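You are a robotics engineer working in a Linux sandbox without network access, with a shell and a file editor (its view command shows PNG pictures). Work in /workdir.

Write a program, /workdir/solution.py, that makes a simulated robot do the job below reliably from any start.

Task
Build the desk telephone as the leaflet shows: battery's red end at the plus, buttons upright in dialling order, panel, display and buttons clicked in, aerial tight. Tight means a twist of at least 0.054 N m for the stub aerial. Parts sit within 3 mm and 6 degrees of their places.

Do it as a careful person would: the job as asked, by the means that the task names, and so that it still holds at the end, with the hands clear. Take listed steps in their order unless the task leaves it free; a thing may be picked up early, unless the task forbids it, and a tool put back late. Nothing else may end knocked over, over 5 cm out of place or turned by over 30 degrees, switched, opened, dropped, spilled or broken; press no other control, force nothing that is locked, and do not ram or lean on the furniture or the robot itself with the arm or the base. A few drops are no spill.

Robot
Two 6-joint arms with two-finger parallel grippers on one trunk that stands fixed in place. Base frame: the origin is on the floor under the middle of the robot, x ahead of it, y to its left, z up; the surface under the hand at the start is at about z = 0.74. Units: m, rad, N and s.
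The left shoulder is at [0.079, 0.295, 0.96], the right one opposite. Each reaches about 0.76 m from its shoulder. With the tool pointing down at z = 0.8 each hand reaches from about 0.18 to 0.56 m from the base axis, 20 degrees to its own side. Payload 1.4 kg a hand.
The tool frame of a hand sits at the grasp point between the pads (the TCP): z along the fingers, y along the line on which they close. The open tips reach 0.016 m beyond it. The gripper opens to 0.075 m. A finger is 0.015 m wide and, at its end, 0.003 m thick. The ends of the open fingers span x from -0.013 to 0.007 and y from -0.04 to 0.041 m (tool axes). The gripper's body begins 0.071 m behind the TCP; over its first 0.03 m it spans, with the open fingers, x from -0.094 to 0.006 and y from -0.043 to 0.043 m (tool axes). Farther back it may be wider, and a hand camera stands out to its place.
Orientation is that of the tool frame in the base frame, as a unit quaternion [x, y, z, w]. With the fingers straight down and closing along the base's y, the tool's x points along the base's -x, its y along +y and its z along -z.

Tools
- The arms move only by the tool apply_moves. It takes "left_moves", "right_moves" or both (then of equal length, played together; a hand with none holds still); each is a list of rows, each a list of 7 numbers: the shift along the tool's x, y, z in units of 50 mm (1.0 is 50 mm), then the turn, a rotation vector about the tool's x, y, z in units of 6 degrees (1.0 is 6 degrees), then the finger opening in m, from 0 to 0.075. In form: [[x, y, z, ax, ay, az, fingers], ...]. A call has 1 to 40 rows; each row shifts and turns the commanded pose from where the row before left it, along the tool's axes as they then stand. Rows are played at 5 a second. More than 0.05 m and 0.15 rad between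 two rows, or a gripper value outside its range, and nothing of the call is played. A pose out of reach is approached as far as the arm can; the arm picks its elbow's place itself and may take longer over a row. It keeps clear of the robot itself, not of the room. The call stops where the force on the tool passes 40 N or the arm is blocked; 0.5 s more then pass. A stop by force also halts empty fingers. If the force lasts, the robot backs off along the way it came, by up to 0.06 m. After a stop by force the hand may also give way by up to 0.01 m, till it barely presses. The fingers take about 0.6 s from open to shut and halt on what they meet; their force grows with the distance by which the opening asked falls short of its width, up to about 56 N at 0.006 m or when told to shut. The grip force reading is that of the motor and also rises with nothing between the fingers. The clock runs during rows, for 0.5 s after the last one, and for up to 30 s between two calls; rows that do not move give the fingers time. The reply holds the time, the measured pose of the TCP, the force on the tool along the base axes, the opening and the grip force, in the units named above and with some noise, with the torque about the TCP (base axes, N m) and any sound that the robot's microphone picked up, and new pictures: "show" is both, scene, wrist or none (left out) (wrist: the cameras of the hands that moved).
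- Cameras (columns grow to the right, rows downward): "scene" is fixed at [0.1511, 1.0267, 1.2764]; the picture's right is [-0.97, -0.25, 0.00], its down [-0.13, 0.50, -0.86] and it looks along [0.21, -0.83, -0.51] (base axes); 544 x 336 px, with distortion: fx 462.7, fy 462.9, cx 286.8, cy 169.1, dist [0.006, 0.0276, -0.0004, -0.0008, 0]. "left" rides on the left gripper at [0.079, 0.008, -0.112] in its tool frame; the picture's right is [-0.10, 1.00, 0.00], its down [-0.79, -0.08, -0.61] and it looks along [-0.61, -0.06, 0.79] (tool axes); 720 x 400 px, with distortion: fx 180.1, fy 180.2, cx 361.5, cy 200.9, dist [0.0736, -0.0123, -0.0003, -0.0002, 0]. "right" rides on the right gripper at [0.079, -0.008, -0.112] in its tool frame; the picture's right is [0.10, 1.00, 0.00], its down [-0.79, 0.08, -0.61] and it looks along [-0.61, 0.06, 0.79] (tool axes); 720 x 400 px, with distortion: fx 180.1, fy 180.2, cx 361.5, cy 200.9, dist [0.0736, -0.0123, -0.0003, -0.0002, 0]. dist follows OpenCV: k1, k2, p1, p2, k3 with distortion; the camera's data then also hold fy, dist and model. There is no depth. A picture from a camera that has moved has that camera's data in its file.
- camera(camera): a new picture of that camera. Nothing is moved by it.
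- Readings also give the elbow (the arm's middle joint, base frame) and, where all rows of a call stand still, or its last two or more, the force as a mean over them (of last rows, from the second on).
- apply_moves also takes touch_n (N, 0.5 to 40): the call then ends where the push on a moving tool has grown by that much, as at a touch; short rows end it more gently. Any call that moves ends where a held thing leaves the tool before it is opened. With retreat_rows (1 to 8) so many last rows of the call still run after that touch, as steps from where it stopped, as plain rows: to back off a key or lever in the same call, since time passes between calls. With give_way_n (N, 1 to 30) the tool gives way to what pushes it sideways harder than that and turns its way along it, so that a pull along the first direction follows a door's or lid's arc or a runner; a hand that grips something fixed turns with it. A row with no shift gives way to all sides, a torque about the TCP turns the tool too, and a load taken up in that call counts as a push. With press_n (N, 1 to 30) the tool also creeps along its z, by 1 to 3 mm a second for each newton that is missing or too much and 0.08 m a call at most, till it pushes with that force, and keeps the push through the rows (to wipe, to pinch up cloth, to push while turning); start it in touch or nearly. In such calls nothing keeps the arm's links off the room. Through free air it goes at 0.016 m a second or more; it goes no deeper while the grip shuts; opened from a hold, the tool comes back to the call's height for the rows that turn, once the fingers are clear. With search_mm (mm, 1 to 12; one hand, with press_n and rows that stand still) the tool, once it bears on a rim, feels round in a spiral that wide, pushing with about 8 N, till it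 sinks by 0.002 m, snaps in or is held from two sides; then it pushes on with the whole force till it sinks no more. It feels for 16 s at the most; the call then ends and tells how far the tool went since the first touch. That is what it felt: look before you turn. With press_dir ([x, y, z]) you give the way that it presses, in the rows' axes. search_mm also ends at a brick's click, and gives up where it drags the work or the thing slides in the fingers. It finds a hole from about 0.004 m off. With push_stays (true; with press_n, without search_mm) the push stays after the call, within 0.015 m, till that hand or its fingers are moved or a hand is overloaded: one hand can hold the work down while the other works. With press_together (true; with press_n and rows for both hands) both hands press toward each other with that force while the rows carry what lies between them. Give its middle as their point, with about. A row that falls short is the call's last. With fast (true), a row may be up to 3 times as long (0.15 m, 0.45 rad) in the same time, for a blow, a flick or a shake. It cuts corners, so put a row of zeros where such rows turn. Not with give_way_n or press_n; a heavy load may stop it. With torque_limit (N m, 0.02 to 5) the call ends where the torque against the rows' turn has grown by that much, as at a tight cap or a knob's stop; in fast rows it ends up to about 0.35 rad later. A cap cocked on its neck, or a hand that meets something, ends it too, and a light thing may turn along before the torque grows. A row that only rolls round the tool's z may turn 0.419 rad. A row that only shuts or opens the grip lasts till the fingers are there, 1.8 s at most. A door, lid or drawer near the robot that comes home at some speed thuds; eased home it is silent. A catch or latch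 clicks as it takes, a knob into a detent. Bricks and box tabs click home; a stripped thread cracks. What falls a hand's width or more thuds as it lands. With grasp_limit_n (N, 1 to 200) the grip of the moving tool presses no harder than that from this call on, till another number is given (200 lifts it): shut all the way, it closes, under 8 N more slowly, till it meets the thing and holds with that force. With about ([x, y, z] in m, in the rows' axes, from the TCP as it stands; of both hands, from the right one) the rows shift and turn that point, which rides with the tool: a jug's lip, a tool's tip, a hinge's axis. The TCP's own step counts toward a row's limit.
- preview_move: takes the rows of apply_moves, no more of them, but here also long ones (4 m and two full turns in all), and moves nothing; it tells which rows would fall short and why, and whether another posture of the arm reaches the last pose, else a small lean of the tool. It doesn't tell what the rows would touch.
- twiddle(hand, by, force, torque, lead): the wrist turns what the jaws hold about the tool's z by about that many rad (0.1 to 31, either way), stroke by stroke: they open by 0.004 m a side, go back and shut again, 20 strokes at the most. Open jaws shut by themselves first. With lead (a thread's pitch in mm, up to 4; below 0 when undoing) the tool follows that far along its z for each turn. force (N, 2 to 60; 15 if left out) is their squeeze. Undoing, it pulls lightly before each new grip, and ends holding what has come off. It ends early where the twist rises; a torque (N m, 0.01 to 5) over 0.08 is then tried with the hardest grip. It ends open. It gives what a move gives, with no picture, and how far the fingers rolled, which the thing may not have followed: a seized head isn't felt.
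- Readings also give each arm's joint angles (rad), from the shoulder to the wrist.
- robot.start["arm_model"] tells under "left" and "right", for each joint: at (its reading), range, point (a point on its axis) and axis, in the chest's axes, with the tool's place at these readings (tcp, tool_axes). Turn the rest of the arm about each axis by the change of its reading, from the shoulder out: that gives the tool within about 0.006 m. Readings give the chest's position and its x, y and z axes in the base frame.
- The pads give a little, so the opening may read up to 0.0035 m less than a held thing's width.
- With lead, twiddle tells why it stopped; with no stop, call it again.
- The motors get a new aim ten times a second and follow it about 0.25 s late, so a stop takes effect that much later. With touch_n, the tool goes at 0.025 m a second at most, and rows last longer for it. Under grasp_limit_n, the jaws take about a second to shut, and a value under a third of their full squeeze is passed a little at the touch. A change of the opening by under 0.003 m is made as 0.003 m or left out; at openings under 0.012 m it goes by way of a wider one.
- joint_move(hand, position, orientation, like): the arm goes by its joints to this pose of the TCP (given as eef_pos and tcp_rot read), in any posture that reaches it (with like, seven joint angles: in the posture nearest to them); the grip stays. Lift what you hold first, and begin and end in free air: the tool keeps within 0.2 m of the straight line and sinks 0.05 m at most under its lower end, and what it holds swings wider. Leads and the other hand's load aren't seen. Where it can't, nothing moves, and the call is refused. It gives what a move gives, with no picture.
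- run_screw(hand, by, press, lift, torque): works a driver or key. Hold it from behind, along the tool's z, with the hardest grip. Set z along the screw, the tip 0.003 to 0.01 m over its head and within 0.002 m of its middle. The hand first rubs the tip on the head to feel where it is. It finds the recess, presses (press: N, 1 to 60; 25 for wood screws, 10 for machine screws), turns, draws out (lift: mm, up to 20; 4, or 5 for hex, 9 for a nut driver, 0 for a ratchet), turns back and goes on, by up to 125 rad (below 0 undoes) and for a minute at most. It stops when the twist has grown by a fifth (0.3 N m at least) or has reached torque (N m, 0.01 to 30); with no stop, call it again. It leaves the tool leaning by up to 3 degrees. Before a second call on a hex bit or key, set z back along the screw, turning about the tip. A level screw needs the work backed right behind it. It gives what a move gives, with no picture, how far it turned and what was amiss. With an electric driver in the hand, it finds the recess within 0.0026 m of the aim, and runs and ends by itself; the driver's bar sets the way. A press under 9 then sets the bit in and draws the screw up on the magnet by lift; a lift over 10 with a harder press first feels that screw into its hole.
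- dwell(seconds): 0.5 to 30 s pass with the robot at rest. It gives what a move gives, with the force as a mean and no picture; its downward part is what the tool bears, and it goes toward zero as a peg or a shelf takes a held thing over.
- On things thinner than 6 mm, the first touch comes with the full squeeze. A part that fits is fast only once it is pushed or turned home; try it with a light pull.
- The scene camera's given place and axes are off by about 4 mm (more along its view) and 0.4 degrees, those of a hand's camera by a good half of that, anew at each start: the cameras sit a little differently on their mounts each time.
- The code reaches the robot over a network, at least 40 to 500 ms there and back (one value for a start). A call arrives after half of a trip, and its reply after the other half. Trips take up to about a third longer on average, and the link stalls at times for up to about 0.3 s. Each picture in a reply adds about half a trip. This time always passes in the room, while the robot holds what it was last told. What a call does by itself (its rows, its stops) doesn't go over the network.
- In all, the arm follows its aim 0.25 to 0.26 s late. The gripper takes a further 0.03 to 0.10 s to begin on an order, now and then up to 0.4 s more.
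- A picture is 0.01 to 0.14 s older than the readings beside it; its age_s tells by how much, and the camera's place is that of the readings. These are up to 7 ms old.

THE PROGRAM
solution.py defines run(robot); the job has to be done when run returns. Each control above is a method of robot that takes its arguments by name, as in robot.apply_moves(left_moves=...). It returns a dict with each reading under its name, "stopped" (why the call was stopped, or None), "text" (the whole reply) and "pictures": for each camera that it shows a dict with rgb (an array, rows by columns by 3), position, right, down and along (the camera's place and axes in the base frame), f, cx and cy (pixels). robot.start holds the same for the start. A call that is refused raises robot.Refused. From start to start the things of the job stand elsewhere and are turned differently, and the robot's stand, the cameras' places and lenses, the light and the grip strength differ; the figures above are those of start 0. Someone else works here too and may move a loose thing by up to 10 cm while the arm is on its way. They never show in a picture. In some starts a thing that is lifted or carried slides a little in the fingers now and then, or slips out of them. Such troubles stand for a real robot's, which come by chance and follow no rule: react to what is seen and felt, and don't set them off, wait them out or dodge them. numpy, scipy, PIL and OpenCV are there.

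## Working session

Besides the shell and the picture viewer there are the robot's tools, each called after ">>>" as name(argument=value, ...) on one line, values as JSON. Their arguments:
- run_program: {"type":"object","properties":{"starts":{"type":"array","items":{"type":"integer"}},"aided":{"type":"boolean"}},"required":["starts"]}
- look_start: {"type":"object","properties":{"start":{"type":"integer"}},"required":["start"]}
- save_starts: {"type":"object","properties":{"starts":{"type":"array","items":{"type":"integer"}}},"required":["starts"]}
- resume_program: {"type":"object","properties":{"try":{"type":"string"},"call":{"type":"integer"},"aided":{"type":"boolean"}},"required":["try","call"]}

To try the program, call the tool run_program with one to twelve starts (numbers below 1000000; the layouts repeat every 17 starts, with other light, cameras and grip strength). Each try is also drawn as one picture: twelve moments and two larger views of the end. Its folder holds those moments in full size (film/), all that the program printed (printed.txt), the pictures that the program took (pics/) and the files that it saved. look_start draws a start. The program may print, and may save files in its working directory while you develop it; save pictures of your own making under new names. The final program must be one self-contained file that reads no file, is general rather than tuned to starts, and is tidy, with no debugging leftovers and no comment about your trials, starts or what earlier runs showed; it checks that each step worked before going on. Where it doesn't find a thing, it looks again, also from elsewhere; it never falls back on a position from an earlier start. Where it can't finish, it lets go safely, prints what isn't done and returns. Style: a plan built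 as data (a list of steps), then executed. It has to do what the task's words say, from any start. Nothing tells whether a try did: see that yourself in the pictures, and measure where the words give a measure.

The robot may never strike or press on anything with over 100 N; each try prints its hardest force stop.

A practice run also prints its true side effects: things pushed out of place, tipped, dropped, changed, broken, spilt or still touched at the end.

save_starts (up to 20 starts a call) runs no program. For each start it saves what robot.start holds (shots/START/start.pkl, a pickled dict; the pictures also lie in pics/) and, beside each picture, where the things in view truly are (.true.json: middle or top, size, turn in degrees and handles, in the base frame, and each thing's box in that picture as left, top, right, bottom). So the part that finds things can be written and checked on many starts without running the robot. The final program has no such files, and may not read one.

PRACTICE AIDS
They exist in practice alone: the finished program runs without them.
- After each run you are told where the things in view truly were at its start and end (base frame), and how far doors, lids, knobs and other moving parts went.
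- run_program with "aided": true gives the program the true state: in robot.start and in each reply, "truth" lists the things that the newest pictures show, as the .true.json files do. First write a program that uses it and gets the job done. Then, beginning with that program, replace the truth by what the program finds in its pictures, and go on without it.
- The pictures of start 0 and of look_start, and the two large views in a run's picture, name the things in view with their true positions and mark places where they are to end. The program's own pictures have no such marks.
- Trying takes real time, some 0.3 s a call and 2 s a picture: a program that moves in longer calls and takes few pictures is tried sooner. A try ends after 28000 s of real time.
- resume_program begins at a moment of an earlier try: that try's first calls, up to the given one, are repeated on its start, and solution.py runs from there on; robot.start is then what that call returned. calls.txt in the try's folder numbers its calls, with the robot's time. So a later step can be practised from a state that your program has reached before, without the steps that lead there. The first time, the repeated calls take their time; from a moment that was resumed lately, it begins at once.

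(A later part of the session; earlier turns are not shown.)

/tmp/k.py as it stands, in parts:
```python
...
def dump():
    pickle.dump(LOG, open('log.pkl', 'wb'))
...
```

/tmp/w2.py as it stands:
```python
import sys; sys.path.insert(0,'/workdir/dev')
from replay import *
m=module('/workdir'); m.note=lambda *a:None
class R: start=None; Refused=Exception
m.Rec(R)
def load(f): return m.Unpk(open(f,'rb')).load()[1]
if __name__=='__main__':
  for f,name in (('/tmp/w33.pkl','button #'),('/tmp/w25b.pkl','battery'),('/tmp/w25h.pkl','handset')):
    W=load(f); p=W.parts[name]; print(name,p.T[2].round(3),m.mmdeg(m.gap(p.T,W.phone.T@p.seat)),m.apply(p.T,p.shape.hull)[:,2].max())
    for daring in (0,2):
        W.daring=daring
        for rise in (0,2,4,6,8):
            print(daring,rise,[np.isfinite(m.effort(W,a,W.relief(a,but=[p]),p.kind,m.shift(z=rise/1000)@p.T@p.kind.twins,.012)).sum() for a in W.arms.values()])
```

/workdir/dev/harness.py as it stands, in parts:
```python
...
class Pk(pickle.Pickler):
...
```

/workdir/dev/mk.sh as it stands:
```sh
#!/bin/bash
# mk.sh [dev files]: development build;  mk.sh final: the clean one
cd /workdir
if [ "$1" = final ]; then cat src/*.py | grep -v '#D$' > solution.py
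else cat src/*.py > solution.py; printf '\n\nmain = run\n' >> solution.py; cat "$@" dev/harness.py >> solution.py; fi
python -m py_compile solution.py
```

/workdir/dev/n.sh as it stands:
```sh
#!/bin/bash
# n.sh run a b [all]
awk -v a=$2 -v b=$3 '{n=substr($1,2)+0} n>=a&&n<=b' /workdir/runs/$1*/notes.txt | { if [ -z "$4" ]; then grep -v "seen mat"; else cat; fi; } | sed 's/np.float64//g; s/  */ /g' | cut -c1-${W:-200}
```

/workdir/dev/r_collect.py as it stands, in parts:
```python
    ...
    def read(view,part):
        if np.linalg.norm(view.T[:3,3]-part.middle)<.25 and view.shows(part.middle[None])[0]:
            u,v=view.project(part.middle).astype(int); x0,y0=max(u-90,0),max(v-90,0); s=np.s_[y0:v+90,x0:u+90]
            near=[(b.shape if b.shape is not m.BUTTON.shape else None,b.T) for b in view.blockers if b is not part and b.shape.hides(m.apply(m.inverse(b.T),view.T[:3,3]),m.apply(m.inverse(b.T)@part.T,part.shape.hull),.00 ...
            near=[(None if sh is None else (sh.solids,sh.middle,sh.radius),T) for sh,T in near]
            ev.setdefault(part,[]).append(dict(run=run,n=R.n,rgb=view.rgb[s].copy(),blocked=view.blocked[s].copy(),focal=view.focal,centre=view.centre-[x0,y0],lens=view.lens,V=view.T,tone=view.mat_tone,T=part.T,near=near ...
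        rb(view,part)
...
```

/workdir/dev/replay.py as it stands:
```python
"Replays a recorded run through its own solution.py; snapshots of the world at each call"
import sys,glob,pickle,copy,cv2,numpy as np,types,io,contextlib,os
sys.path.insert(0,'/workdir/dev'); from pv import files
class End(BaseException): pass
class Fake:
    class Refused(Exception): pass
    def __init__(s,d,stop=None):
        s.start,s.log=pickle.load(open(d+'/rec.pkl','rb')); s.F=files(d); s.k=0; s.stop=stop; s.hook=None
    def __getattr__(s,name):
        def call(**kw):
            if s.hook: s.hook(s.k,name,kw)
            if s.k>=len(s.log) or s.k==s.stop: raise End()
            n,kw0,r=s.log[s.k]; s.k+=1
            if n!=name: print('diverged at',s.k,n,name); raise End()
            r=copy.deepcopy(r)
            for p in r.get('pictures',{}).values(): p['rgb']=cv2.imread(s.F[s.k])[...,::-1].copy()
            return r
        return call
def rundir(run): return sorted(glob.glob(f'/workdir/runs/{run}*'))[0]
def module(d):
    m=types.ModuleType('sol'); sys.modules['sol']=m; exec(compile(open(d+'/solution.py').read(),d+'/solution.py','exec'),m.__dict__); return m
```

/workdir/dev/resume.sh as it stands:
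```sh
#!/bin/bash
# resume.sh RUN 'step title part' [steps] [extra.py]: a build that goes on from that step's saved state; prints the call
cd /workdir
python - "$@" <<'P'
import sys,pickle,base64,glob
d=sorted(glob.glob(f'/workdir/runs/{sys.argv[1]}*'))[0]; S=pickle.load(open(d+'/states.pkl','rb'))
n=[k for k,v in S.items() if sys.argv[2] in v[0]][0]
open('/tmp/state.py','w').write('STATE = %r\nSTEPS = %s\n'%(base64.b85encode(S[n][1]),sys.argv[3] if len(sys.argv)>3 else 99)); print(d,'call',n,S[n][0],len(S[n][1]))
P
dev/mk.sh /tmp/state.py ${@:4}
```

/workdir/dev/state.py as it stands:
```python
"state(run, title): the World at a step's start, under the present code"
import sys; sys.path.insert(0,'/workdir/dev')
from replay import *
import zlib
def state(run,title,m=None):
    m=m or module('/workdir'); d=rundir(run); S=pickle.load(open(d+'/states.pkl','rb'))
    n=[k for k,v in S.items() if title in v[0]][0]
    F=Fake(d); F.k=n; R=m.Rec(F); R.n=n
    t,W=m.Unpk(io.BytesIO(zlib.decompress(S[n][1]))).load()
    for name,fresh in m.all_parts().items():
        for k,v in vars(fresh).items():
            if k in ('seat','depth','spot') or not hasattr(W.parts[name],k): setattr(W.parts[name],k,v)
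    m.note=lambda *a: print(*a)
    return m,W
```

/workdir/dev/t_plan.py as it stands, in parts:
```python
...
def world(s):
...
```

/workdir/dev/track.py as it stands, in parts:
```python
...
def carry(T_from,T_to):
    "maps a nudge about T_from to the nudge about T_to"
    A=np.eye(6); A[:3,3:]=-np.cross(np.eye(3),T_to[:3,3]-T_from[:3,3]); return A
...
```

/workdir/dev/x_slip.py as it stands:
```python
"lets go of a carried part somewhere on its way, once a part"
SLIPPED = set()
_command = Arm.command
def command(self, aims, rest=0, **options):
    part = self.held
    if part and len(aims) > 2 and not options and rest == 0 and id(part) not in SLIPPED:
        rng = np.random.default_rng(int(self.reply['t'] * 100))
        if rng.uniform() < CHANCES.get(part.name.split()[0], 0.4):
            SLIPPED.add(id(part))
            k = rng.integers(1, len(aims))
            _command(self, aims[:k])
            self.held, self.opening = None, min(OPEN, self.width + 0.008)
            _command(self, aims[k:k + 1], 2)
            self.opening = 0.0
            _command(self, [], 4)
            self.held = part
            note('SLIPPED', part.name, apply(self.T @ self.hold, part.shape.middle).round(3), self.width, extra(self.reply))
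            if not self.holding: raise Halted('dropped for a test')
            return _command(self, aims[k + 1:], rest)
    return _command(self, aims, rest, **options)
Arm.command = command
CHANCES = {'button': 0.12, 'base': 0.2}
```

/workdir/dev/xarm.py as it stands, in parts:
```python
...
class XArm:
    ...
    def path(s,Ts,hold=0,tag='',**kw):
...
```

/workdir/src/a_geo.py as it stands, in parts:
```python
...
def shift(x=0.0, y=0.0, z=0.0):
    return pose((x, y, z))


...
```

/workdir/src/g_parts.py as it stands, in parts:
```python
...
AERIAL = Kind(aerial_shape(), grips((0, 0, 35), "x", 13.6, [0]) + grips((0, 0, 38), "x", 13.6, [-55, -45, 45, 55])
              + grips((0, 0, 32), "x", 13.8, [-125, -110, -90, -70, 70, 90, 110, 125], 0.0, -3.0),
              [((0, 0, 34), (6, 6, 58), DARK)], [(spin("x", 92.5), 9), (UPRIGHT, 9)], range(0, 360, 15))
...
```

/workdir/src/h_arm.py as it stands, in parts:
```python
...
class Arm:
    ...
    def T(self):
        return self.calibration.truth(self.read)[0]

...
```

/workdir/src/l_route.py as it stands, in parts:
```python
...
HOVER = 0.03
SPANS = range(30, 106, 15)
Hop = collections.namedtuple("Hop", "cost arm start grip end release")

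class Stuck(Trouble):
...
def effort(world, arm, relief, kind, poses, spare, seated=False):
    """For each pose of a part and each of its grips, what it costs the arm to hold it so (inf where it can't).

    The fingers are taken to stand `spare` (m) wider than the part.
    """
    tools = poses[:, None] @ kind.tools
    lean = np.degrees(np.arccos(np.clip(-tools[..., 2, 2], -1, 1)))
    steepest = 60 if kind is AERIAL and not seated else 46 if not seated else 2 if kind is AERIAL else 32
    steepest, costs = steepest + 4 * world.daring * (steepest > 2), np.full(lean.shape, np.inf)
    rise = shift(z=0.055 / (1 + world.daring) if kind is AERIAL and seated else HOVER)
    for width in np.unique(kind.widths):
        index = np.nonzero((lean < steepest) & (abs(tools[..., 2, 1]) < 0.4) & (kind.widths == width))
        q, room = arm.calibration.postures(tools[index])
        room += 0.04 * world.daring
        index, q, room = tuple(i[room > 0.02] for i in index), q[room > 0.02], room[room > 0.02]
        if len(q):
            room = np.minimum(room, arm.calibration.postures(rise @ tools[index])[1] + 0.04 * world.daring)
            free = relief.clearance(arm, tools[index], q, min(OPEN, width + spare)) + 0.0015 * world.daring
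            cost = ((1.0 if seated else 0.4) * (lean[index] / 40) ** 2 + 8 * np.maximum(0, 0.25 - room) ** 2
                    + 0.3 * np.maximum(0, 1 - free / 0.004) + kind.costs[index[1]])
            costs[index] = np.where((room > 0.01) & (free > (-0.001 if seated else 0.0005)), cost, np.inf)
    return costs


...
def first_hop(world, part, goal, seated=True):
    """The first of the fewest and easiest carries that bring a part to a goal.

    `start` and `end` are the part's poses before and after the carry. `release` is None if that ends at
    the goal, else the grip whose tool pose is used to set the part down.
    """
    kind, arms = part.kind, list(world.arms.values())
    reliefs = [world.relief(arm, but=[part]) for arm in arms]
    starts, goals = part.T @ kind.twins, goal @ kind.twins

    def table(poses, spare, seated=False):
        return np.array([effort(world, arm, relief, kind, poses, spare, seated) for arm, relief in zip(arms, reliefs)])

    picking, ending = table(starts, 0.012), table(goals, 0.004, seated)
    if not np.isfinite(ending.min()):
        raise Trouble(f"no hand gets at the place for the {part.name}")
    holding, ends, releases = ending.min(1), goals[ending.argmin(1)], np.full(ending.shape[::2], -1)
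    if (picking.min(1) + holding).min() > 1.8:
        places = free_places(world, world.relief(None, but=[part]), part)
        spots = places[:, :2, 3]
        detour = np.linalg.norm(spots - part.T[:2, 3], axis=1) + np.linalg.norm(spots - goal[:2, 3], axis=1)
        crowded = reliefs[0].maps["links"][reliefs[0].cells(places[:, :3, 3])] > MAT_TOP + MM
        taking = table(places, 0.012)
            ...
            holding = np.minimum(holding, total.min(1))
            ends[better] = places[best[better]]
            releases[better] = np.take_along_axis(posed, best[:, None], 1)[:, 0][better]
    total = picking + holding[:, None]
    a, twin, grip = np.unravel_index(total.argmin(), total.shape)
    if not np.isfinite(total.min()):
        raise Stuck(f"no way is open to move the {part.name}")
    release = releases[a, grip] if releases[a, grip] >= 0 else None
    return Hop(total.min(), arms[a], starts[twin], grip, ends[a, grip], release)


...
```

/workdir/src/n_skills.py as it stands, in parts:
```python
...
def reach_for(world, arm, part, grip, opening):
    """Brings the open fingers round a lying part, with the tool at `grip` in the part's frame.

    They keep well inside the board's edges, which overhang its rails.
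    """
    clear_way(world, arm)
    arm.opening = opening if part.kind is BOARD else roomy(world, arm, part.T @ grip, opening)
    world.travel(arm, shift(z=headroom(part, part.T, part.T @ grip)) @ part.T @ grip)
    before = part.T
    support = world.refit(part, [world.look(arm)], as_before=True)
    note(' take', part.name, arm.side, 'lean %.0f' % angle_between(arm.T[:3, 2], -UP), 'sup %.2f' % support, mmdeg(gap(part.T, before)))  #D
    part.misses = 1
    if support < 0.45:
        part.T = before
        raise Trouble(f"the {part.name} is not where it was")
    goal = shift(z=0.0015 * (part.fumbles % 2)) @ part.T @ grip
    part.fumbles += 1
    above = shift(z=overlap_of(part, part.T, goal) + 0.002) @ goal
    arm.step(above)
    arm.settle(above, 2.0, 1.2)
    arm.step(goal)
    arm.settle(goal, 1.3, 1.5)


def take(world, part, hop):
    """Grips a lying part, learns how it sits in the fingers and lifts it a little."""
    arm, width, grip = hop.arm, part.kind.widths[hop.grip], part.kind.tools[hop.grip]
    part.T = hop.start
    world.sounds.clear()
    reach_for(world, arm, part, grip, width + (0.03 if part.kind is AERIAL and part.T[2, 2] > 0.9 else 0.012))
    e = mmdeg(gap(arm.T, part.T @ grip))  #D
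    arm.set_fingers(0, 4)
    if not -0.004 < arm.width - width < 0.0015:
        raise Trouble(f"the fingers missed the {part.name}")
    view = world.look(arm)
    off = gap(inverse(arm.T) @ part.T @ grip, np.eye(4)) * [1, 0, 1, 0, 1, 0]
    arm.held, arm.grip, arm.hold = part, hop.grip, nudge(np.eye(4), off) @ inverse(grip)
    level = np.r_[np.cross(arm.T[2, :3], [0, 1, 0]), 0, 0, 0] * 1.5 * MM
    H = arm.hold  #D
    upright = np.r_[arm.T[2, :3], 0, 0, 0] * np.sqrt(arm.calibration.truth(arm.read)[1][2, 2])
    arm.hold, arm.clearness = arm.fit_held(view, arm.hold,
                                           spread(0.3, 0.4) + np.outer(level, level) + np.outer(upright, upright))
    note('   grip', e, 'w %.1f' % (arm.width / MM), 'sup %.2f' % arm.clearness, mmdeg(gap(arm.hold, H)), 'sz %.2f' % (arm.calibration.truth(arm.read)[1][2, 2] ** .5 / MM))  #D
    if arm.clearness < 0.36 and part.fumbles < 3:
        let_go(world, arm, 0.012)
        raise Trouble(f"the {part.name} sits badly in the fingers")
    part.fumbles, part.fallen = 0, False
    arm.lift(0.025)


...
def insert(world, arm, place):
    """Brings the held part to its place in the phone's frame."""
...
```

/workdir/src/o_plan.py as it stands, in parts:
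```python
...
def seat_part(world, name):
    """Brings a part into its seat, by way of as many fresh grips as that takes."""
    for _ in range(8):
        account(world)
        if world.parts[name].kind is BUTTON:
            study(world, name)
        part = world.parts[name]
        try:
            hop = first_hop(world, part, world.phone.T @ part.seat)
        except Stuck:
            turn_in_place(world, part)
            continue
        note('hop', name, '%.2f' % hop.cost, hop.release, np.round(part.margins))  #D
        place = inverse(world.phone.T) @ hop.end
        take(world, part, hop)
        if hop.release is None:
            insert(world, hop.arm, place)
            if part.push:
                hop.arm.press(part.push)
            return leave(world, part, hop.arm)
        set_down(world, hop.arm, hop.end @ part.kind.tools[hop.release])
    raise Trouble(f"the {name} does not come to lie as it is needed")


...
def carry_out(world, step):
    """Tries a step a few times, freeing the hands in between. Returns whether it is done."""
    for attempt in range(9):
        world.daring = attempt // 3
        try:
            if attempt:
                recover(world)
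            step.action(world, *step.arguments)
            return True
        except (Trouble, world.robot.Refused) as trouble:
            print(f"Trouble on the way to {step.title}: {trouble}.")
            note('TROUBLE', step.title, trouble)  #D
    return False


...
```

```bash
cd /workdir; export OMP_NUM_THREADS=1 OPENBLAS_NUM_THREADS=1; python - <<'E'
def rep(f,a,b):
    p='src/'+f; s=open(p).read(); assert s.count(a)==1,(f,a,s.count(a)); open(p,'w').write(s.replace(a,b))
rep('l_route.py','"cost arm start grip end release"','"cost arm start grip rise end release"')
rep('l_route.py','''    rise = shift(z=0.055 / (1 + world.daring) if kind is AERIAL and seated else HOVER)
''','''    rise = shift(z=0.055 / (1 + world.daring) if kind is AERIAL and seated else HOVER)
    level = abs(tools[..., 2, 1]) < 0.4 + 0.1 * world.daring
''')
rep('l_route.py','(abs(tools[..., 2, 1]) < 0.4) & (kind','level & (kind')
rep('l_route.py','''    `start` and `end` are the part's poses before and after the carry. `release` is None if that ends at
    the goal, else the grip whose tool pose is used to set the part down.
''','''    `start` and `end` are the part's poses before and after the carry. A part that lies among other things may be
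    taken higher up than usual, by `rise`. `release` is None if the carry ends at the goal, else the grip whose tool
    pose is used to set the part down.
''')
rep('l_route.py','''    picking, ending = table(starts, 0.012), table(goals, 0.004, seated)
''','''    rises = np.arange(4 if part.perched else 1) * 0.002
    picking = np.array([table(shift(z=rise) @ starts, 0.012) + 150 * rise for rise in rises])
    picking, rises, ending = picking.min(0), rises[picking.argmin(0)], table(goals, 0.004, seated)
''')
rep('l_route.py','''starts[twin], grip, ends[a, grip], release)''','''starts[twin], grip, rises[a, twin, grip], ends[a, grip], release)''')
rep('n_skills.py','''    reach_for(world, arm, part, grip, width + (0.03 if part.kind is AERIAL and part.T[2, 2] > 0.9 else 0.012))
''','''    reach_for(world, arm, part, shift(*hop.rise * part.T[2, :3]) @ grip,
              width + (0.03 if part.kind is AERIAL and part.T[2, 2] > 0.9 else 0.012))
''')
rep('n_skills.py','(part.fumbles % 2)','(part.fumbles % (3 if part.perched else 2))')
rep('n_skills.py',"hop.release, np.round(part.margins))","hop.release, hop.rise, np.round(part.margins))")
E
dev/mk.sh; cat > /tmp/w3.py <<'E'
sys=__import__('sys'); sys.path.insert(0,'/tmp')
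from w2 import *
for f,name in (('/tmp/w33.pkl','button #'),('/tmp/w25b.pkl','battery'),('/tmp/w25h.pkl','handset')):
    W=load(f); p=W.parts[name]
    for W.daring in (0,1,2):
        try: h=m.first_hop(W,p,W.phone.T@p.seat); print(name,W.daring,round(h.cost,2),h.arm.side,h.grip,h.rise,h.release)
        except m.Trouble as e: print(name,W.daring,e)
E
python /tmp/w3.py
```

```text
button # 0 no way is open to move the button #
button # 1 5.31 right 42 0.006 42
button # 2 5.01 right 42 0.004 42
battery 0 0.23 right 12 0.0 None
battery 1 0.11 right 12 0.0 None
battery 2 0.08 left 12 0.0 None
handset 0 1.32 right 13 0.004 None
handset 1 1.05 right 11 0.002 None
handset 2 0.58 right 3 0.0 NoneTraceback (most recent call last):
  File "<stdin>", line 26, in <module>
  File "<stdin>", line 2, in rep
AssertionError: ('n_skills.py', 'hop.release, np.round(part.margins))', 0)
```

```bash
cd /workdir; grep -n "note('hop'" src/n_skills.py; sed -i "s/'%.2f' % hop.cost, hop.release,/'%.2f' % hop.cost, hop.release, hop.rise,/" src/n_skills.py; grep -n "note('hop'" src/n_skills.py; git diff 2>/dev/null; sed -n '/^def take/,/^def let_go/p' src/n_skills.py | head -12; dev/resume.sh 043_start33 'button #' 1 dev/x_slip.py
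```

```text
def take(world, part, hop):
    """Grips a lying part, learns how it sits in the fingers and lifts it a little."""
    arm, width, grip = hop.arm, part.kind.widths[hop.grip], part.kind.tools[hop.grip]
    part.T = hop.start
    world.sounds.clear()
    reach_for(world, arm, part, shift(*hop.rise * part.T[2, :3]) @ grip,
              width + (0.03 if part.kind is AERIAL and part.T[2, 2] > 0.9 else 0.012))
    e = mmdeg(gap(arm.T, part.T @ grip))  #D
    arm.set_fingers(0, 4)
    if not -0.004 < arm.width - width < 0.0015:
        raise Trouble(f"the fingers missed the {part.name}")
    view = world.look(arm)
/workdir/runs/043_start33 call 858 fit button # 214783
```

>>> resume_program(try="043_start33", call=858, aided=true)

```text
start 33: the program ran to its end; ended at 1717 s after 28 calls; force stops 0; side effects: none; picture: runs/044_start33/film.png
truly, at the start (base frame, m): telephone base middle [0.577, -0.048, 0.758], turned 94.0 degrees; phone cell pack middle [0.563, 0.42, 0.75], turned -3.0 degrees; round loudspeaker middle [0.395, 0.308, 0.753], turned -19.0 degrees; main circuit board middle [0.648, -0.225, 0.759], turned -90.0 degrees; cordless handset middle [0.515, 0.298, 0.764], turned -90.0 degrees; keypad panel middle [0.515, 0.18, 0.758], turned -90.0 degrees; display unit middle [0.624, -0.439, 0.755], turned 141.0 degrees; number one button middle [0.408, -0.336, 0.754], turned -94.0 degrees; number two button middle [0.549, -0.234, 0.753], turned 129.0 degrees; number three button middle [0.379, -0.243, 0.753], turned -11.0 degrees; number four button middle [0.546, -0.319, 0.753], turned 165.0 degrees; number five button middle [0.46, -0.232, 0.754], turned -97.0 degrees; number six button middle [0.564, -0.194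, 0.753], turned -79.0 degrees; call button middle [0.46, -0.18, 0.754], turned -87.0 degrees; number seven button middle [0.488, -0.294, 0.753], turned -86.0 degrees; number eight button middle [0.376, -0.096, 0.753], turned 140.0 degrees
truly, at the end (base frame, m): telephone base middle [0.474, -0.008, 0.758], turned 163.0 degrees; cordless handset middle [0.515, 0.298, 0.764], turned -90.0 degrees; keypad panel middle [0.446, 0.0, 0.778], turned 163.0 degrees; display unit middle [0.442, -0.062, 0.789], turned 163.0 degrees; number one button middle [0.49, -0.028, 0.781], turned 163.0 degrees; number two button middle [0.459, -0.019, 0.781], turned 164.0 degrees; number three button middle [0.429, -0.009, 0.781], turned 163.0 degrees; number four button middle [0.498, -0.002, 0.781], turned 163.0 degrees; number five button middle [0.467, 0.007, 0.781], turned 163.0 degrees; number six button middle [0.436, 0.016, 0.781], turned 163.0 degrees; call button middle [0.398, 0.0, 0.781], turned 163.0 degrees; number seven button middle [0.506, 0.024, 0.781], turned 163.0 degrees; number eight button middle [0.475, 0.033, 0.781], turned 164.0 degrees; number nine button middle [0.444, 0.042, 0.781], turned 163.0 degrees; star button middle [0.513, 0.05, 0.781], turned 163.0 degrees; number zero button middle [0.483, 0.059, 0.781], turned 164.0 degrees
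resumed to the end
calls 28 cpu 2 MB 218
```

```bash
cd /workdir; export OMP_NUM_THREADS=1 OPENBLAS_NUM_THREADS=1; sed -i "s/'%.2f' % hop.cost, hop.release,/'%.2f' % hop.cost, hop.release, hop.rise,/" src/o_plan.py; dev/mk.sh; cat > /tmp/w4.py <<'E'
import sys; sys.path.insert(0,'/tmp')
from w2 import *
import zlib,base64
W=load(sys.argv[1]); f=io.BytesIO(); m.Pk(f).dump((sys.argv[2],W))
open('/tmp/state.py','w').write('STATE = %r\nSTEPS = 1\n'%base64.b85encode(zlib.compress(f.getvalue())))
E
python /tmp/w4.py /tmp/w33.pkl 'fit button #'; dev/mk.sh /tmp/state.py
```

```text
(no output)
```

>>> resume_program(try="043_start33", call=884, aided=true)

```text
start 33: the program ran to its end; ended at 1910 s after 68 calls; force stops 0; side effects: none; picture: runs/045_start33/film.png
truly, at the start (base frame, m): telephone base middle [0.577, -0.048, 0.758], turned 94.0 degrees; phone cell pack middle [0.563, 0.42, 0.75], turned -3.0 degrees; round loudspeaker middle [0.395, 0.308, 0.753], turned -19.0 degrees; main circuit board middle [0.648, -0.225, 0.759], turned -90.0 degrees; cordless handset middle [0.515, 0.298, 0.764], turned -90.0 degrees; keypad panel middle [0.515, 0.18, 0.758], turned -90.0 degrees; display unit middle [0.624, -0.439, 0.755], turned 141.0 degrees; number one button middle [0.408, -0.336, 0.754], turned -94.0 degrees; number two button middle [0.549, -0.234, 0.753], turned 129.0 degrees; number three button middle [0.379, -0.243, 0.753], turned -11.0 degrees; number four button middle [0.546, -0.319, 0.753], turned 165.0 degrees; number five button middle [0.46, -0.232, 0.754], turned -97.0 degrees; number six button middle [0.564, -0.194, 0.753], turned -79.0 degrees; call button middle [0.46, -0.18, 0.754], turned -87.0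 degrees; number seven button middle [0.488, -0.294, 0.753], turned -86.0 degrees; number eight button middle [0.376, -0.096, 0.753], turned 140.0 degrees
truly, at the end (base frame, m): telephone base middle [0.474, -0.009, 0.758], turned 163.0 degrees; cordless handset middle [0.515, 0.298, 0.764], turned -90.0 degrees; keypad panel middle [0.446, 0.0, 0.778], turned 163.0 degrees; display unit middle [0.442, -0.062, 0.789], turned 164.0 degrees; number one button middle [0.49, -0.028, 0.781], turned 163.0 degrees; number two button middle [0.459, -0.019, 0.781], turned 164.0 degrees; number three button middle [0.428, -0.01, 0.781], turned 163.0 degrees; number four button middle [0.497, -0.002, 0.781], turned 163.0 degrees; number five button middle [0.467, 0.007, 0.781], turned 163.0 degrees; number six button middle [0.436, 0.016, 0.781], turned 163.0 degrees; call button middle [0.398, -0.001, 0.781], turned 163.0 degrees; number seven button middle [0.505, 0.024, 0.781], turned 163.0 degrees; number eight button middle [0.474, 0.033, 0.781], turned 164.0 degrees; number nine button middle [0.444, 0.042, 0.781], turned 163.0 degrees; star button middle [0.513, 0.049, 0.781], turned 163.0 degrees; number zero button middle [0.482, 0.059, 0.781], turned 164.0 degrees
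Trouble on the way to fit button #: no hand can get at the button #.
Trouble on the way to fit button #: no hand can get at the button #.
Trouble on the way to fit button #: no hand can get at the button #.
resumed to the end
calls 68 cpu 52 MB 1308
```

```bash
cd /workdir; W=150 dev/n.sh 045_start33 0 1000 | grep -v "press\|sway" | head -40; python - <<'E'
def rep(f,a,b):
    p='src/'+f; s=open(p).read(); assert s.count(a)==1,(f,a,s.count(a)); open(p,'w').write(s.replace(a,b))
rep('o_plan.py','''    for attempt in range(9):
        world.daring = attempt // 3
''','''    for attempt in range(12):
        world.daring = min(attempt // 3, 2)
''')
E
sed -i "s/k = rng.integers(1, len(aims))/k = max(rng.integers(1, len(aims), 2))/" dev/x_slip.py; dev/mk.sh dev/x_slip.py
```

```text
#0 STEP fit button #
#0 TROUBLE fit button # no hand can get at the button #
#2 TROUBLE fit button # no hand can get at the button #
#2 TROUBLE fit button # no hand can get at the button #
#2 hop button # 5.31 42 0.006 [24. 0.]
#5 take button # right lean 35 sup 0.75 [ 1.5 -0.1 -0.2 -0.8 1.8 0.2]
#15 grip [ 1.9 1. 6.5 2.1 -3.5 0.2] w 19.0 sup 0.70 [ 0.2 0.2 -0.2 -0. -0. 0.1] sz 0.29
#18 held 0.47 -> 0.63 [ 0.8 0.1 -0.2 -0. 1.2 0.1] 0.12
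#20 put z 1.8 3.35 tilt 87
#24 lies 0.92 [-0.2 3.2 0. 0. -0.1 -4.1]
#26 study button # [24. 0.] 1 seen
#26 hop button # 2.51 50 0.0 [36. 12.]
#29 take button # left lean 39 sup 0.68 [ 0.4 -0.6 -0.2 0.2 1.1 2.8]
#35 grip [-0.3 0.5 -0.7 0. 0.2 -0.1] w 19.0 sup 0.75 [-2.8 -0. 1.2 -0. 0. 0.1] sz 0.46
#38 held 0.69 -> 0.78 [ 0.6 -0. -0.3 -0.1 0.3 0.1] 0.03
#40 put z -0.7 1.58 tilt 10
#43 lies 0.93 [-1. -0.3 -0. 1.6 -1.7 -4.2]
#43 hop button # 0.00 None 0.0 [18. 18.]
#45 take button # left lean 2 sup 0.86 [ 0. 0.4 -0. 0.1 -0.6 -0.4]
#51 grip [ 0.3 -0.1 0.6 -0.2 -0.1 0.3] w 18.9 sup 0.75 [-0.2 0.1 0.1 0. -0.1 0. ] sz 0.35
#54 held 0.75 -> 0.75 [ 1.3 0.1 -2.4 -0. 4.3 0. ] 0.00
#54 sight off [-0.9 -2. 26. -0.1 -0.7 0.4] push 0.52
#56 held 0.80 -> 0.83 [-0.2 0. 0.3 -0. -0.7 0.1] 0.00
#56 sight off [-3.3 1.8 12. 0.4 0.4 -0.2] push 1.46
#59 settled in 3 [ 0.1 0.1 -1.2 0.2 0.7 -0.4]
#60 kin [ 0.6 -0.2 4.4 0.1 0.6 -0.4] 
#68 done button # 0.98 [-0.1 0.2 0.3 -1.7 1.5 -1.2] 0.7 ['snap']
```

>>> run_program(starts=[17,18,20,21,23,29], aided=true)

```text
start 17: the program ran to its end; ended at 2074 s after 999 calls; force stops 0; side effects: none; picture: runs/046_start17/film.png
truly, at the start (base frame, m): telephone base middle [0.381, 0.135, 0.758], turned -94.0 degrees; phone cell pack middle [0.211, 0.363, 0.752], turned -109.0 degrees; round loudspeaker middle [0.425, 0.558, 0.753], turned -55.0 degrees; main circuit board middle [0.498, -0.075, 0.759], turned -90.0 degrees; cordless handset middle [0.365, 0.448, 0.764], turned -90.0 degrees; keypad panel middle [0.365, 0.33, 0.758], turned -90.0 degrees; display unit middle [0.509, -0.261, 0.755], turned -55.0 degrees; number one button middle [0.273, -0.199, 0.753], turned -132.0 degrees; number two button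 middle [0.344, -0.098, 0.753], turned 53.0 degrees; number three button middle [0.231, -0.085, 0.753], turned -68.0 degrees; number four button middle [0.364, -0.175, 0.753], turned 78.0 degrees; number five button middle [0.31, -0.082, 0.754], turned -97.0 degrees; number six button middle [0.414, -0.03, 0.754], turned -82.0 degrees; call button middle [0.324, 0.002, 0.753], turned 57.0 degrees; number seven button middle [0.38, -0.123, 0.753], turned 91.0 degrees; number eight button middle [0.232, 0.058, 0.753], turned 148.0 degrees
truly, at the end (base frame, m): telephone base middle [0.385, 0.132, 0.758], turned -93.0 degrees; cordless handset middle [0.388, 0.198, 0.78], turned -93.0 degrees; keypad panel middle [0.383, 0.103, 0.778], turned -93.0 degrees; display unit middle [0.444, 0.113, 0.789], turned -93.0 degrees; number one button middle [0.4, 0.152, 0.781], turned -93.0 degrees; number two button middle [0.398, 0.12, 0.781], turned -93.0 degrees; number three button middle [0.397, 0.088, 0.781], turned -93.0 degrees; number four button middle [0.373, 0.153, 0.781], turned -93.0 degrees; number five button middle [0.371, 0.121, 0.781], turned -93.0 degrees; number six button middle [0.37, 0.089, 0.781], turned -93.0 degrees; call button middle [0.395, 0.056, 0.781], turned -93.0 degrees; number seven button middle [0.346, 0.155, 0.781], turned -93.0 degrees; number eight button middle [0.344, 0.123, 0.781], turned -93.0 degrees; number nine button middle [0.343, 0.091, 0.781], turned -93.0 degrees; star button middle [0.319, 0.156, 0.781], turned -94.0 degrees; number zero button middle [0.317, 0.124, 0.781], turned -92.0 degrees
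Trouble on the way to fit the speaker: dropped for a test.
Looking for the speaker.
Trouble on the way to fit the panel: dropped for a test.
Looking for the panel.
Trouble on the way to fit the display: dropped for a test.
Looking for the display.
Trouble on the way to fit button 2: dropped for a test.
Looking for the button 2.
Trouble on the way to fit button 7: dropped for a test.
Looking for the button 7.
The telephone is built.
calls 999 cpu 248 MB 991

start 18: the program ran to its end; ended at 2187 s after 1002 calls; force stops 0; side effects: none; picture: runs/046_start18/film.png
truly, at the start (base frame, m): telephone base middle [0.515, 0.08, 0.758], turned -90.0 degrees; phone cell pack middle [0.389, 0.358, 0.752], turned -96.0 degrees; round loudspeaker middle [0.45, 0.416, 0.753], turned 118.0 degrees; main circuit board middle [0.648, -0.125, 0.759], turned -90.0 degrees; cordless handset middle [0.587, 0.402, 0.764], turned -96.0 degrees; keypad panel middle [0.515, 0.28, 0.758], turned -90.0 degrees; display unit middle [0.413, -0.329, 0.755], turned 43.0 degrees; number one button middle [0.395, -0.244, 0.753], turned -166.0 degrees; number two button middle [0.512, -0.132, 0.754], turned -86.0 degrees; number three button middle [0.376, -0.12, 0.753], turned 81.0 degrees; number four button middle [0.496, -0.263, 0.753], turned 172.0 degrees; number five button middle [0.46, -0.132, 0.754], turned -97.0 degrees; number six button middle [0.565, -0.041, 0.753], turned 99.0 degrees; call button middle [0.46, -0.08, 0.754], turned -87.0 degrees; number seven button middle [0.532, -0.187, 0.753], turned -42.0 degrees; number eight button middle [0.361, -0.008, 0.753], turned -34.0 degrees
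truly, at the end (base frame, m): telephone base middle [0.447, 0.111, 0.758], turned 174.0 degrees; cordless handset middle [0.512, 0.104, 0.78], turned 174.0 degrees; keypad panel middle [0.418, 0.114, 0.778], turned 174.0 degrees; display unit middle [0.425, 0.053, 0.789], turned 174.0 degrees; number one button middle [0.466, 0.095, 0.781], turned 173.0 degrees; number two button middle [0.434, 0.098, 0.781], turned 173.0 degrees; number three button middle [0.402, 0.102, 0.781], turned 174.0 degrees; number four button middle [0.469, 0.122, 0.781], turned 174.0 degrees; number five button middle [0.437, 0.125, 0.781], turned 174.0 degrees; number six button middle [0.405, 0.129, 0.781], turned 174.0 degrees; call button middle [0.37, 0.105, 0.781], turned 173.0 degrees; number seven button middle [0.472, 0.148, 0.781], turned 174.0 degrees; number eight button middle [0.44, 0.152, 0.781], turned 173.0 degrees; number nine button middle [0.408, 0.155, 0.781], turned 174.0 degrees; star button middle [0.475, 0.175, 0.781], turned 174.0 degrees; number zero button middle [0.443, 0.179, 0.781], turned 173.0 degrees
Trouble on the way to fit the board: dropped for a test.
Looking for the board.
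Trouble on the way to fit the display: dropped for a test.
Looking for the display.
Trouble on the way to fit the display: the fingers missed the display.
Trouble on the way to fit the display: the fingers missed the display.
Trouble on the way to fit button 7: dropped for a test.
Looking for the button 7.
The telephone is built.
calls 1002 cpu 194 MB 775

start 20: the program ran to its end; ended at 3063 s after 1086 calls; force stops 0; side effects: none; picture: runs/046_start20/film.png
truly, at the start (base frame, m): telephone base middle [0.507, 0.075, 0.758], turned 158.0 degrees; phone cell pack middle [0.521, 0.404, 0.752], turned -23.0 degrees; round loudspeaker middle [0.44, 0.477, 0.753], turned -159.0 degrees; main circuit board middle [0.648, -0.125, 0.759], turned -90.0 degrees; cordless handset middle [0.619, 0.472, 0.764], turned -19.0 degrees; keypad panel middle [0.515, 0.28, 0.758], turned -90.0 degrees; display unit middle [0.659, -0.239, 0.755], turned -96.0 degrees; number one button middle [0.428, -0.218, 0.753], turned -85.0 degrees; number two button middle [0.531, -0.124, 0.753], turned 75.0 degrees; number three button middle [0.408, -0.132, 0.754], turned -91.0 degrees; number four button middle [0.542, -0.23, 0.753], turned -115.0 degrees; number five button middle [0.46, -0.132, 0.754], turned -97.0 degrees; number six button middle [0.586, -0.082, 0.753], turned 174.0 degrees; call button middle [0.46, -0.08, 0.754], turned -87.0 degrees; number seven button middle [0.512, -0.184, 0.754], turned -96.0 degrees; number eight button middle [0.343, -0.003, 0.75], turned 164.0 degrees
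truly, at the end (base frame, m): telephone base middle [0.454, 0.109, 0.758], turned -180.0 degrees; cordless handset middle [0.619, 0.472, 0.764], turned -19.0 degrees; keypad panel middle [0.425, 0.108, 0.778], turned -180.0 degrees; display unit middle [0.445, -0.023, 0.755], turned -167.0 degrees; number one button middle [0.428, -0.218, 0.753], turned -85.0 degrees; number two button middle [0.531, -0.124, 0.753], turned 75.0 degrees; number three button middle [0.408, -0.132, 0.754], turned -91.0 degrees; number four button middle [0.542, -0.23, 0.753], turned -115.0 degrees; number five button middle [0.46, -0.132, 0.754], turned -97.0 degrees; number six button middle [0.586, -0.082, 0.753], turned 174.0 degrees; call button middle [0.46, -0.08, 0.754], turned -87.0 degrees; number seven button middle [0.512, -0.184, 0.754], turned -96.0 degrees; number eight button middle [0.342, -0.002, 0.747], turned 164.0 degrees; number nine button middle [0.46, -0.236, 0.754], turned -83.0 degrees; star button middle [0.53, -0.088, 0.753], turned 35.0 degrees; number zero button middle [0.46, -0.184, 0.754], turned -90.0 degrees
Trouble on the way to set the base in place: the base is not where it was.
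Looking for the base.
Looking for the display.
Trouble on the way to fit the display: dropped for a test.
Looking for the display.
Trouble on the way to fit the display: can't find the display.
Looking for the display.
Trouble on the way to fit the display: can't find the display.
Looking for the display.
Trouble on the way to fit the display: can't find the display.
Looking for the display.
Trouble on the way to fit the display: can't find the display.
Looking for the display.
Trouble on the way to fit the display: can't find the display.
Looking for the display.
Trouble on the way to fit the display: can't find the display.
Looking for the display.
Trouble on the way to fit the display: can't find the display.
Looking for the display.
Trouble on the way to fit the display: can't find the display.
Looking for the display.
Trouble on the way to fit the display: can't find the display.
Looking for the display.
Trouble on the way to fit the display: can't find the display.
Looking for the display.
Trouble on the way to fit the display: can't find the display.
Not done: fit the display; fit button call; fit button 1; fit button 2; fit button 3; fit button 4; fit button 5; fit button 6; fit button 7; fit button 8; fit button 9; fit button *; fit button 0; fit button #; stand the aerial on its stud; screw the aerial tight; lay the handset in its cradle; take the hands clear
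calls 1086 cpu 679 MB 598

start 21: the program ran to its end; ended at 1744 s after 865 calls; force stops 0; side effects: none; picture: runs/046_start21/film.png
truly, at the start (base frame, m): telephone base middle [0.465, -0.07, 0.758], turned -90.0 degrees; phone cell pack middle [0.324, 0.216, 0.752], turned -137.0 degrees; round loudspeaker middle [0.302, 0.042, 0.753], turned -168.0 degrees; main circuit board middle [0.598, -0.275, 0.759], turned -90.0 degrees; cordless handset middle [0.513, 0.286, 0.764], turned -50.0 degrees; keypad panel middle [0.465, 0.13, 0.758], turned -90.0 degrees; display unit middle [0.624, -0.441, 0.755], turned -72.0 degrees; number one button middle [0.342, -0.386, 0.753], turned -18.0 degrees; number two button middle [0.462, -0.282, 0.754], turned -86.0 degrees; number three button middle [0.345, -0.267, 0.753], turned -108.0 degrees; number four button middle [0.462, -0.386, 0.754], turned -89.0 degrees; number five button middle [0.41, -0.282, 0.754], turned -97.0 degrees; number six button middle [0.512, -0.252, 0.753], turned 7.0 degrees; call button middle [0.41, -0.23, 0.754], turned -87.0 degrees; number seven button middle [0.462, -0.334, 0.754], turned -96.0 degrees; number eight button middle [0.338, -0.151, 0.753], turned -150.0 degrees
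truly, at the end (base frame, m): telephone base middle [0.445, -0.101, 0.758], turned -161.0 degrees; cordless handset middle [0.507, -0.081, 0.78], turned -161.0 degrees; keypad panel middle [0.417, -0.111, 0.778], turned -161.0 degrees; display unit middle [0.45, -0.163, 0.789], turned -161.0 degrees; number one button middle [0.469, -0.108, 0.781], turned -162.0 degrees; number two button middle [0.439, -0.118, 0.781], turned -161.0 degrees; number three button middle [0.409, -0.129, 0.781], turned -161.0 degrees; number four button middle [0.46, -0.082, 0.781], turned -162.0 degrees; number five button middle [0.43, -0.093, 0.781], turned -161.0 degrees; number six button middle [0.4, -0.103, 0.781], turned -161.0 degrees; call button middle [0.378, -0.139, 0.781], turned -161.0 degrees; number seven button middle [0.452, -0.057, 0.781], turned -162.0 degrees; number eight button middle [0.421, -0.067, 0.781], turned -161.0 degrees; number nine button middle [0.391, -0.078, 0.781], turned -161.0 degrees; star button middle [0.443, -0.031, 0.781], turned -161.0 degrees; number zero button middle [0.413, -0.042, 0.781], turned -161.0 degrees
Trouble on the way to set the base in place: dropped for a test.
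Looking for the base.
Trouble on the way to fit the speaker: dropped for a test.
Looking for the speaker.
Trouble on the way to fit the panel: dropped for a test.
Looking for the panel.
Trouble on the way to fit button 1: dropped for a test.
Looking for the button 1.
Trouble on the way to fit button 3: dropped for a test.
Looking for the button 3.
Trouble on the way to fit button *: dropped for a test.
Looking for the button *.
Trouble on the way to fit button *: the button * sits badly in the fingers.
The telephone is built.
calls 865 cpu 204 MB 770

start 23: the program ran to its end; ended at 478 s after 187 calls; force stops 0; side effects: none; picture: runs/046_start23/film.png
truly, at the start (base frame, m): telephone base middle [0.365, 0.08, 0.758], turned -90.0 degrees; phone cell pack middle [0.465, 0.479, 0.752], turned 137.0 degrees; round loudspeaker middle [0.211, 0.512, 0.753], turned -23.0 degrees; main circuit board middle [0.498, -0.125, 0.759], turned -90.0 degrees; cordless handset middle [0.334, 0.402, 0.764], turned 92.0 degrees; keypad panel middle [0.365, 0.28, 0.758], turned -90.0 degrees; display unit middle [0.479, -0.312, 0.755], turned 9.0 degrees; number one button middle [0.258, -0.236, 0.754], turned -94.0 degrees; number two button middle [0.362, -0.132, 0.754], turned -86.0 degrees; number three button middle [0.258, -0.132, 0.754], turned -91.0 degrees; number four button middle [0.362, -0.236, 0.754], turned -89.0 degrees; number five button middle [0.31, -0.132, 0.754], turned -97.0 degrees; number six button middle [0.43, -0.088, 0.753], turned 103.0 degrees; call button middle [0.28, -0.039, 0.753], turned 12.0 degrees; number seven button middle [0.362, -0.184, 0.754], turned -96.0 degrees; number eight button middle [0.202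, -0.107, 0.752], turned -43.0 degrees
truly, at the end (base frame, m): telephone base middle [0.364, 0.079, 0.758], turned 165.0 degrees; phone cell pack middle [0.465, 0.479, 0.752], turned 137.0 degrees; round loudspeaker middle [0.339, 0.206, 0.759], turned 159.0 degrees; main circuit board middle [0.498, -0.125, 0.759], turned -90.0 degrees; cordless handset middle [0.334, 0.402, 0.764], turned 92.0 degrees; keypad panel middle [0.365, 0.282, 0.758], turned -91.0 degrees; display unit middle [0.479, -0.312, 0.755], turned 9.0 degrees; number one button middle [0.258, -0.236, 0.754], turned -94.0 degrees; number two button middle [0.362, -0.132, 0.754], turned -86.0 degrees; number three button middle [0.258, -0.132, 0.754], turned -91.0 degrees; number four button middle [0.362, -0.236, 0.754], turned -89.0 degrees; number five button middle [0.31, -0.132, 0.754], turned -97.0 degrees; number six button middle [0.43, -0.088, 0.753], turned 103.0 degrees; call button middle [0.28, -0.039, 0.753], turned 12.0 degrees; number seven button middle [0.362, -0.184, 0.754], turned -96.0 degrees; number eight button middle [0.203, -0.107, 0.753], turned -45.0 degrees
Trouble on the way to fit the speaker: the fingers missed the speaker.
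Trouble on the way to fit the speaker: dropped for a test.
Looking for the speaker.
Trouble on the way to fit the speaker: can't find the speaker.
Looking for the speaker.
Trouble on the way to fit the speaker: the left arm was held up: out of reach.
Trouble on the way to fit the speaker: the left arm was held up: out of reach.
Trouble on the way to fit the speaker: the left arm was held up: out of reach.
Trouble on the way to fit the speaker: the left arm was held up: out of reach.
Trouble on the way to fit the speaker: the left arm was held up: out of reach.
Trouble on the way to fit the speaker: the left arm was held up: out of reach.
Trouble on the way to fit the speaker: the left arm was held up: out of reach.
Trouble on the way to fit the speaker: the left arm was held up: out of reach.
Trouble on the way to fit the speaker: the left arm was held up: out of reach.
Trouble on the way to take the hands clear: the left arm was held up: out of reach.
Trouble on the way to take the hands clear: the left arm was held up: out of reach.
Trouble on the way to take the hands clear: the left arm was held up: out of reach.
Trouble on the way to take the hands clear: the left arm was held up: out of reach.
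Trouble on the way to take the hands clear: the left arm was held up: out of reach.
Trouble on the way to take the hands clear: the left arm was held up: out of reach.
Trouble on the way to take the hands clear: the left arm was held up: out of reach.
Trouble on the way to take the hands clear: the left arm was held up: out of reach.
Trouble on the way to take the hands clear: the left arm was held up: out of reach.
Trouble on the way to take the hands clear: the left arm was held up: out of reach.
Trouble on the way to take the hands clear: the left arm was held up: out of reach.
Trouble on the way to take the hands clear: the left arm was held up: out of reach.
Not done: fit the speaker; fit the battery; fit the board; fit the panel; fit the display; fit button call; fit button 1; fit button 2; fit button 3; fit button 4; fit button 5; fit button 6; fit button 7; fit button 8; fit button 9; fit button *; fit button 0; fit button #; stand the aerial on its stud; screw the aerial tight; lay the handset in its cradle; take the hands clear
calls 187 cpu 112 MB 556

start 29: the program ran to its end; ended at 5283 s after 2221 calls; force stops 0; side effects: none; picture: runs/046_start29/film.png
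truly, at the start (base frame, m): telephone base middle [0.564, 0.09, 0.758], turned -1.0 degrees; phone cell pack middle [0.42, 0.219, 0.752], turned 78.0 degrees; round loudspeaker middle [0.422, 0.367, 0.753], turned 11.0 degrees; main circuit board middle [0.698, -0.138, 0.759], turned -90.0 degrees; cordless handset middle [0.657, 0.445, 0.764], turned -154.0 degrees; keypad panel middle [0.567, 0.267, 0.758], turned -90.0 degrees; display unit middle [0.527, -0.321, 0.755], turned -96.0 degrees; number one button middle [0.458, -0.248, 0.754], turned -94.0 degrees; number two button middle [0.562, -0.145, 0.754], turned -86.0 degrees; number three button middle [0.453, -0.16, 0.753], turned 13.0 degrees; number four button middle [0.562, -0.249, 0.754], turned -89.0 degrees; number five button middle [0.51, -0.145, 0.754], turned -97.0 degrees; number six button middle [0.614, -0.093, 0.754], turned -82.0 degrees; call button middle [0.512, -0.11, 0.753], turned 135.0 degrees; number seven button middle [0.551, -0.18, 0.753], turned -42.0 degrees; number eight button middle [0.418, -0.039, 0.753], turned 7.0 degrees
truly, at the end (base frame, m): telephone base middle [0.49, 0.087, 0.758], turned 88.0 degrees; cordless handset middle [0.614, 0.264, 0.764], turned 84.0 degrees; keypad panel middle [0.491, 0.116, 0.778], turned 88.0 degrees; display unit middle [0.431, 0.104, 0.789], turned 88.0 degrees; number one button middle [0.476, 0.066, 0.781], turned 88.0 degrees; number two button middle [0.477, 0.098, 0.781], turned 87.0 degrees; number three button middle [0.478, 0.13, 0.781], turned 88.0 degrees; number four button middle [0.503, 0.065, 0.781], turned 88.0 degrees; number five button middle [0.504, 0.097, 0.781], turned 88.0 degrees; number six button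 middle [0.505, 0.129, 0.781], turned 88.0 degrees; call button middle [0.479, 0.162, 0.781], turned 88.0 degrees; number seven button middle [0.53, 0.064, 0.781], turned 89.0 degrees; number eight button middle [0.531, 0.096, 0.781], turned 88.0 degrees; number nine button middle [0.532, 0.128, 0.781], turned 88.0 degrees; star button middle [0.557, 0.063, 0.781], turned 88.0 degrees; number zero button middle [0.558, 0.095, 0.781], turned 88.0 degrees
Trouble on the way to fit the board: dropped for a test.
Looking for the board.
Looking for the button 7.
Looking for the button 7.
Trouble on the way to fit the panel: dropped for a test.
Looking for the panel.
Trouble on the way to fit button call: dropped for a test.
Looking for the button call.
Trouble on the way to fit button 3: dropped for a test.
Looking for the button 3.
Trouble on the way to fit button 5: dropped for a test.
Looking for the button 5.
Trouble on the way to fit button 6: dropped for a test.
Looking for the button 6.
Trouble on the way to fit button 6: the button 6 does not go in.
Trouble on the way to fit button 9: dropped for a test.
Looking for the button 9.
Trouble on the way to fit button *: dropped for a test.
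Looking for the button *.
Trouble on the way to fit button 0: dropped for a test.
Looking for the button 0.
Looking for the aerial.
Looking for the handset.
Trouble on the way to lay the handset in its cradle: dropped for a test.
Looking for the handset.
Trouble on the way to lay the handset in its cradle: can't find the handset.
Looking for the handset.
Trouble on the way to lay the handset in its cradle: the handset is not where it was.
Looking for the handset.
Trouble on the way to lay the handset in its cradle: can't find the handset.
Looking for the handset.
Trouble on the way to lay the handset in its cradle: can't find the handset.
Looking for the handset.
Trouble on the way to lay the handset in its cradle: can't find the handset.
Looking for the handset.
Trouble on the way to lay the handset in its cradle: can't find the handset.
Looking for the handset.
Trouble on the way to lay the handset in its cradle: can't find the handset.
Looking for the handset.
Trouble on the way to lay the handset in its cradle: can't find the handset.
Looking for the handset.
Trouble on the way to lay the handset in its cradle: can't find the handset.
Looking for the handset.
Trouble on the way to lay the handset in its cradle: can't find the handset.
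Looking for the handset.
Trouble on the way to lay the handset in its cradle: can't find the handset.
Not done: lay the handset in its cradle; take the hands clear
calls 2221 cpu 759 MB 753
```

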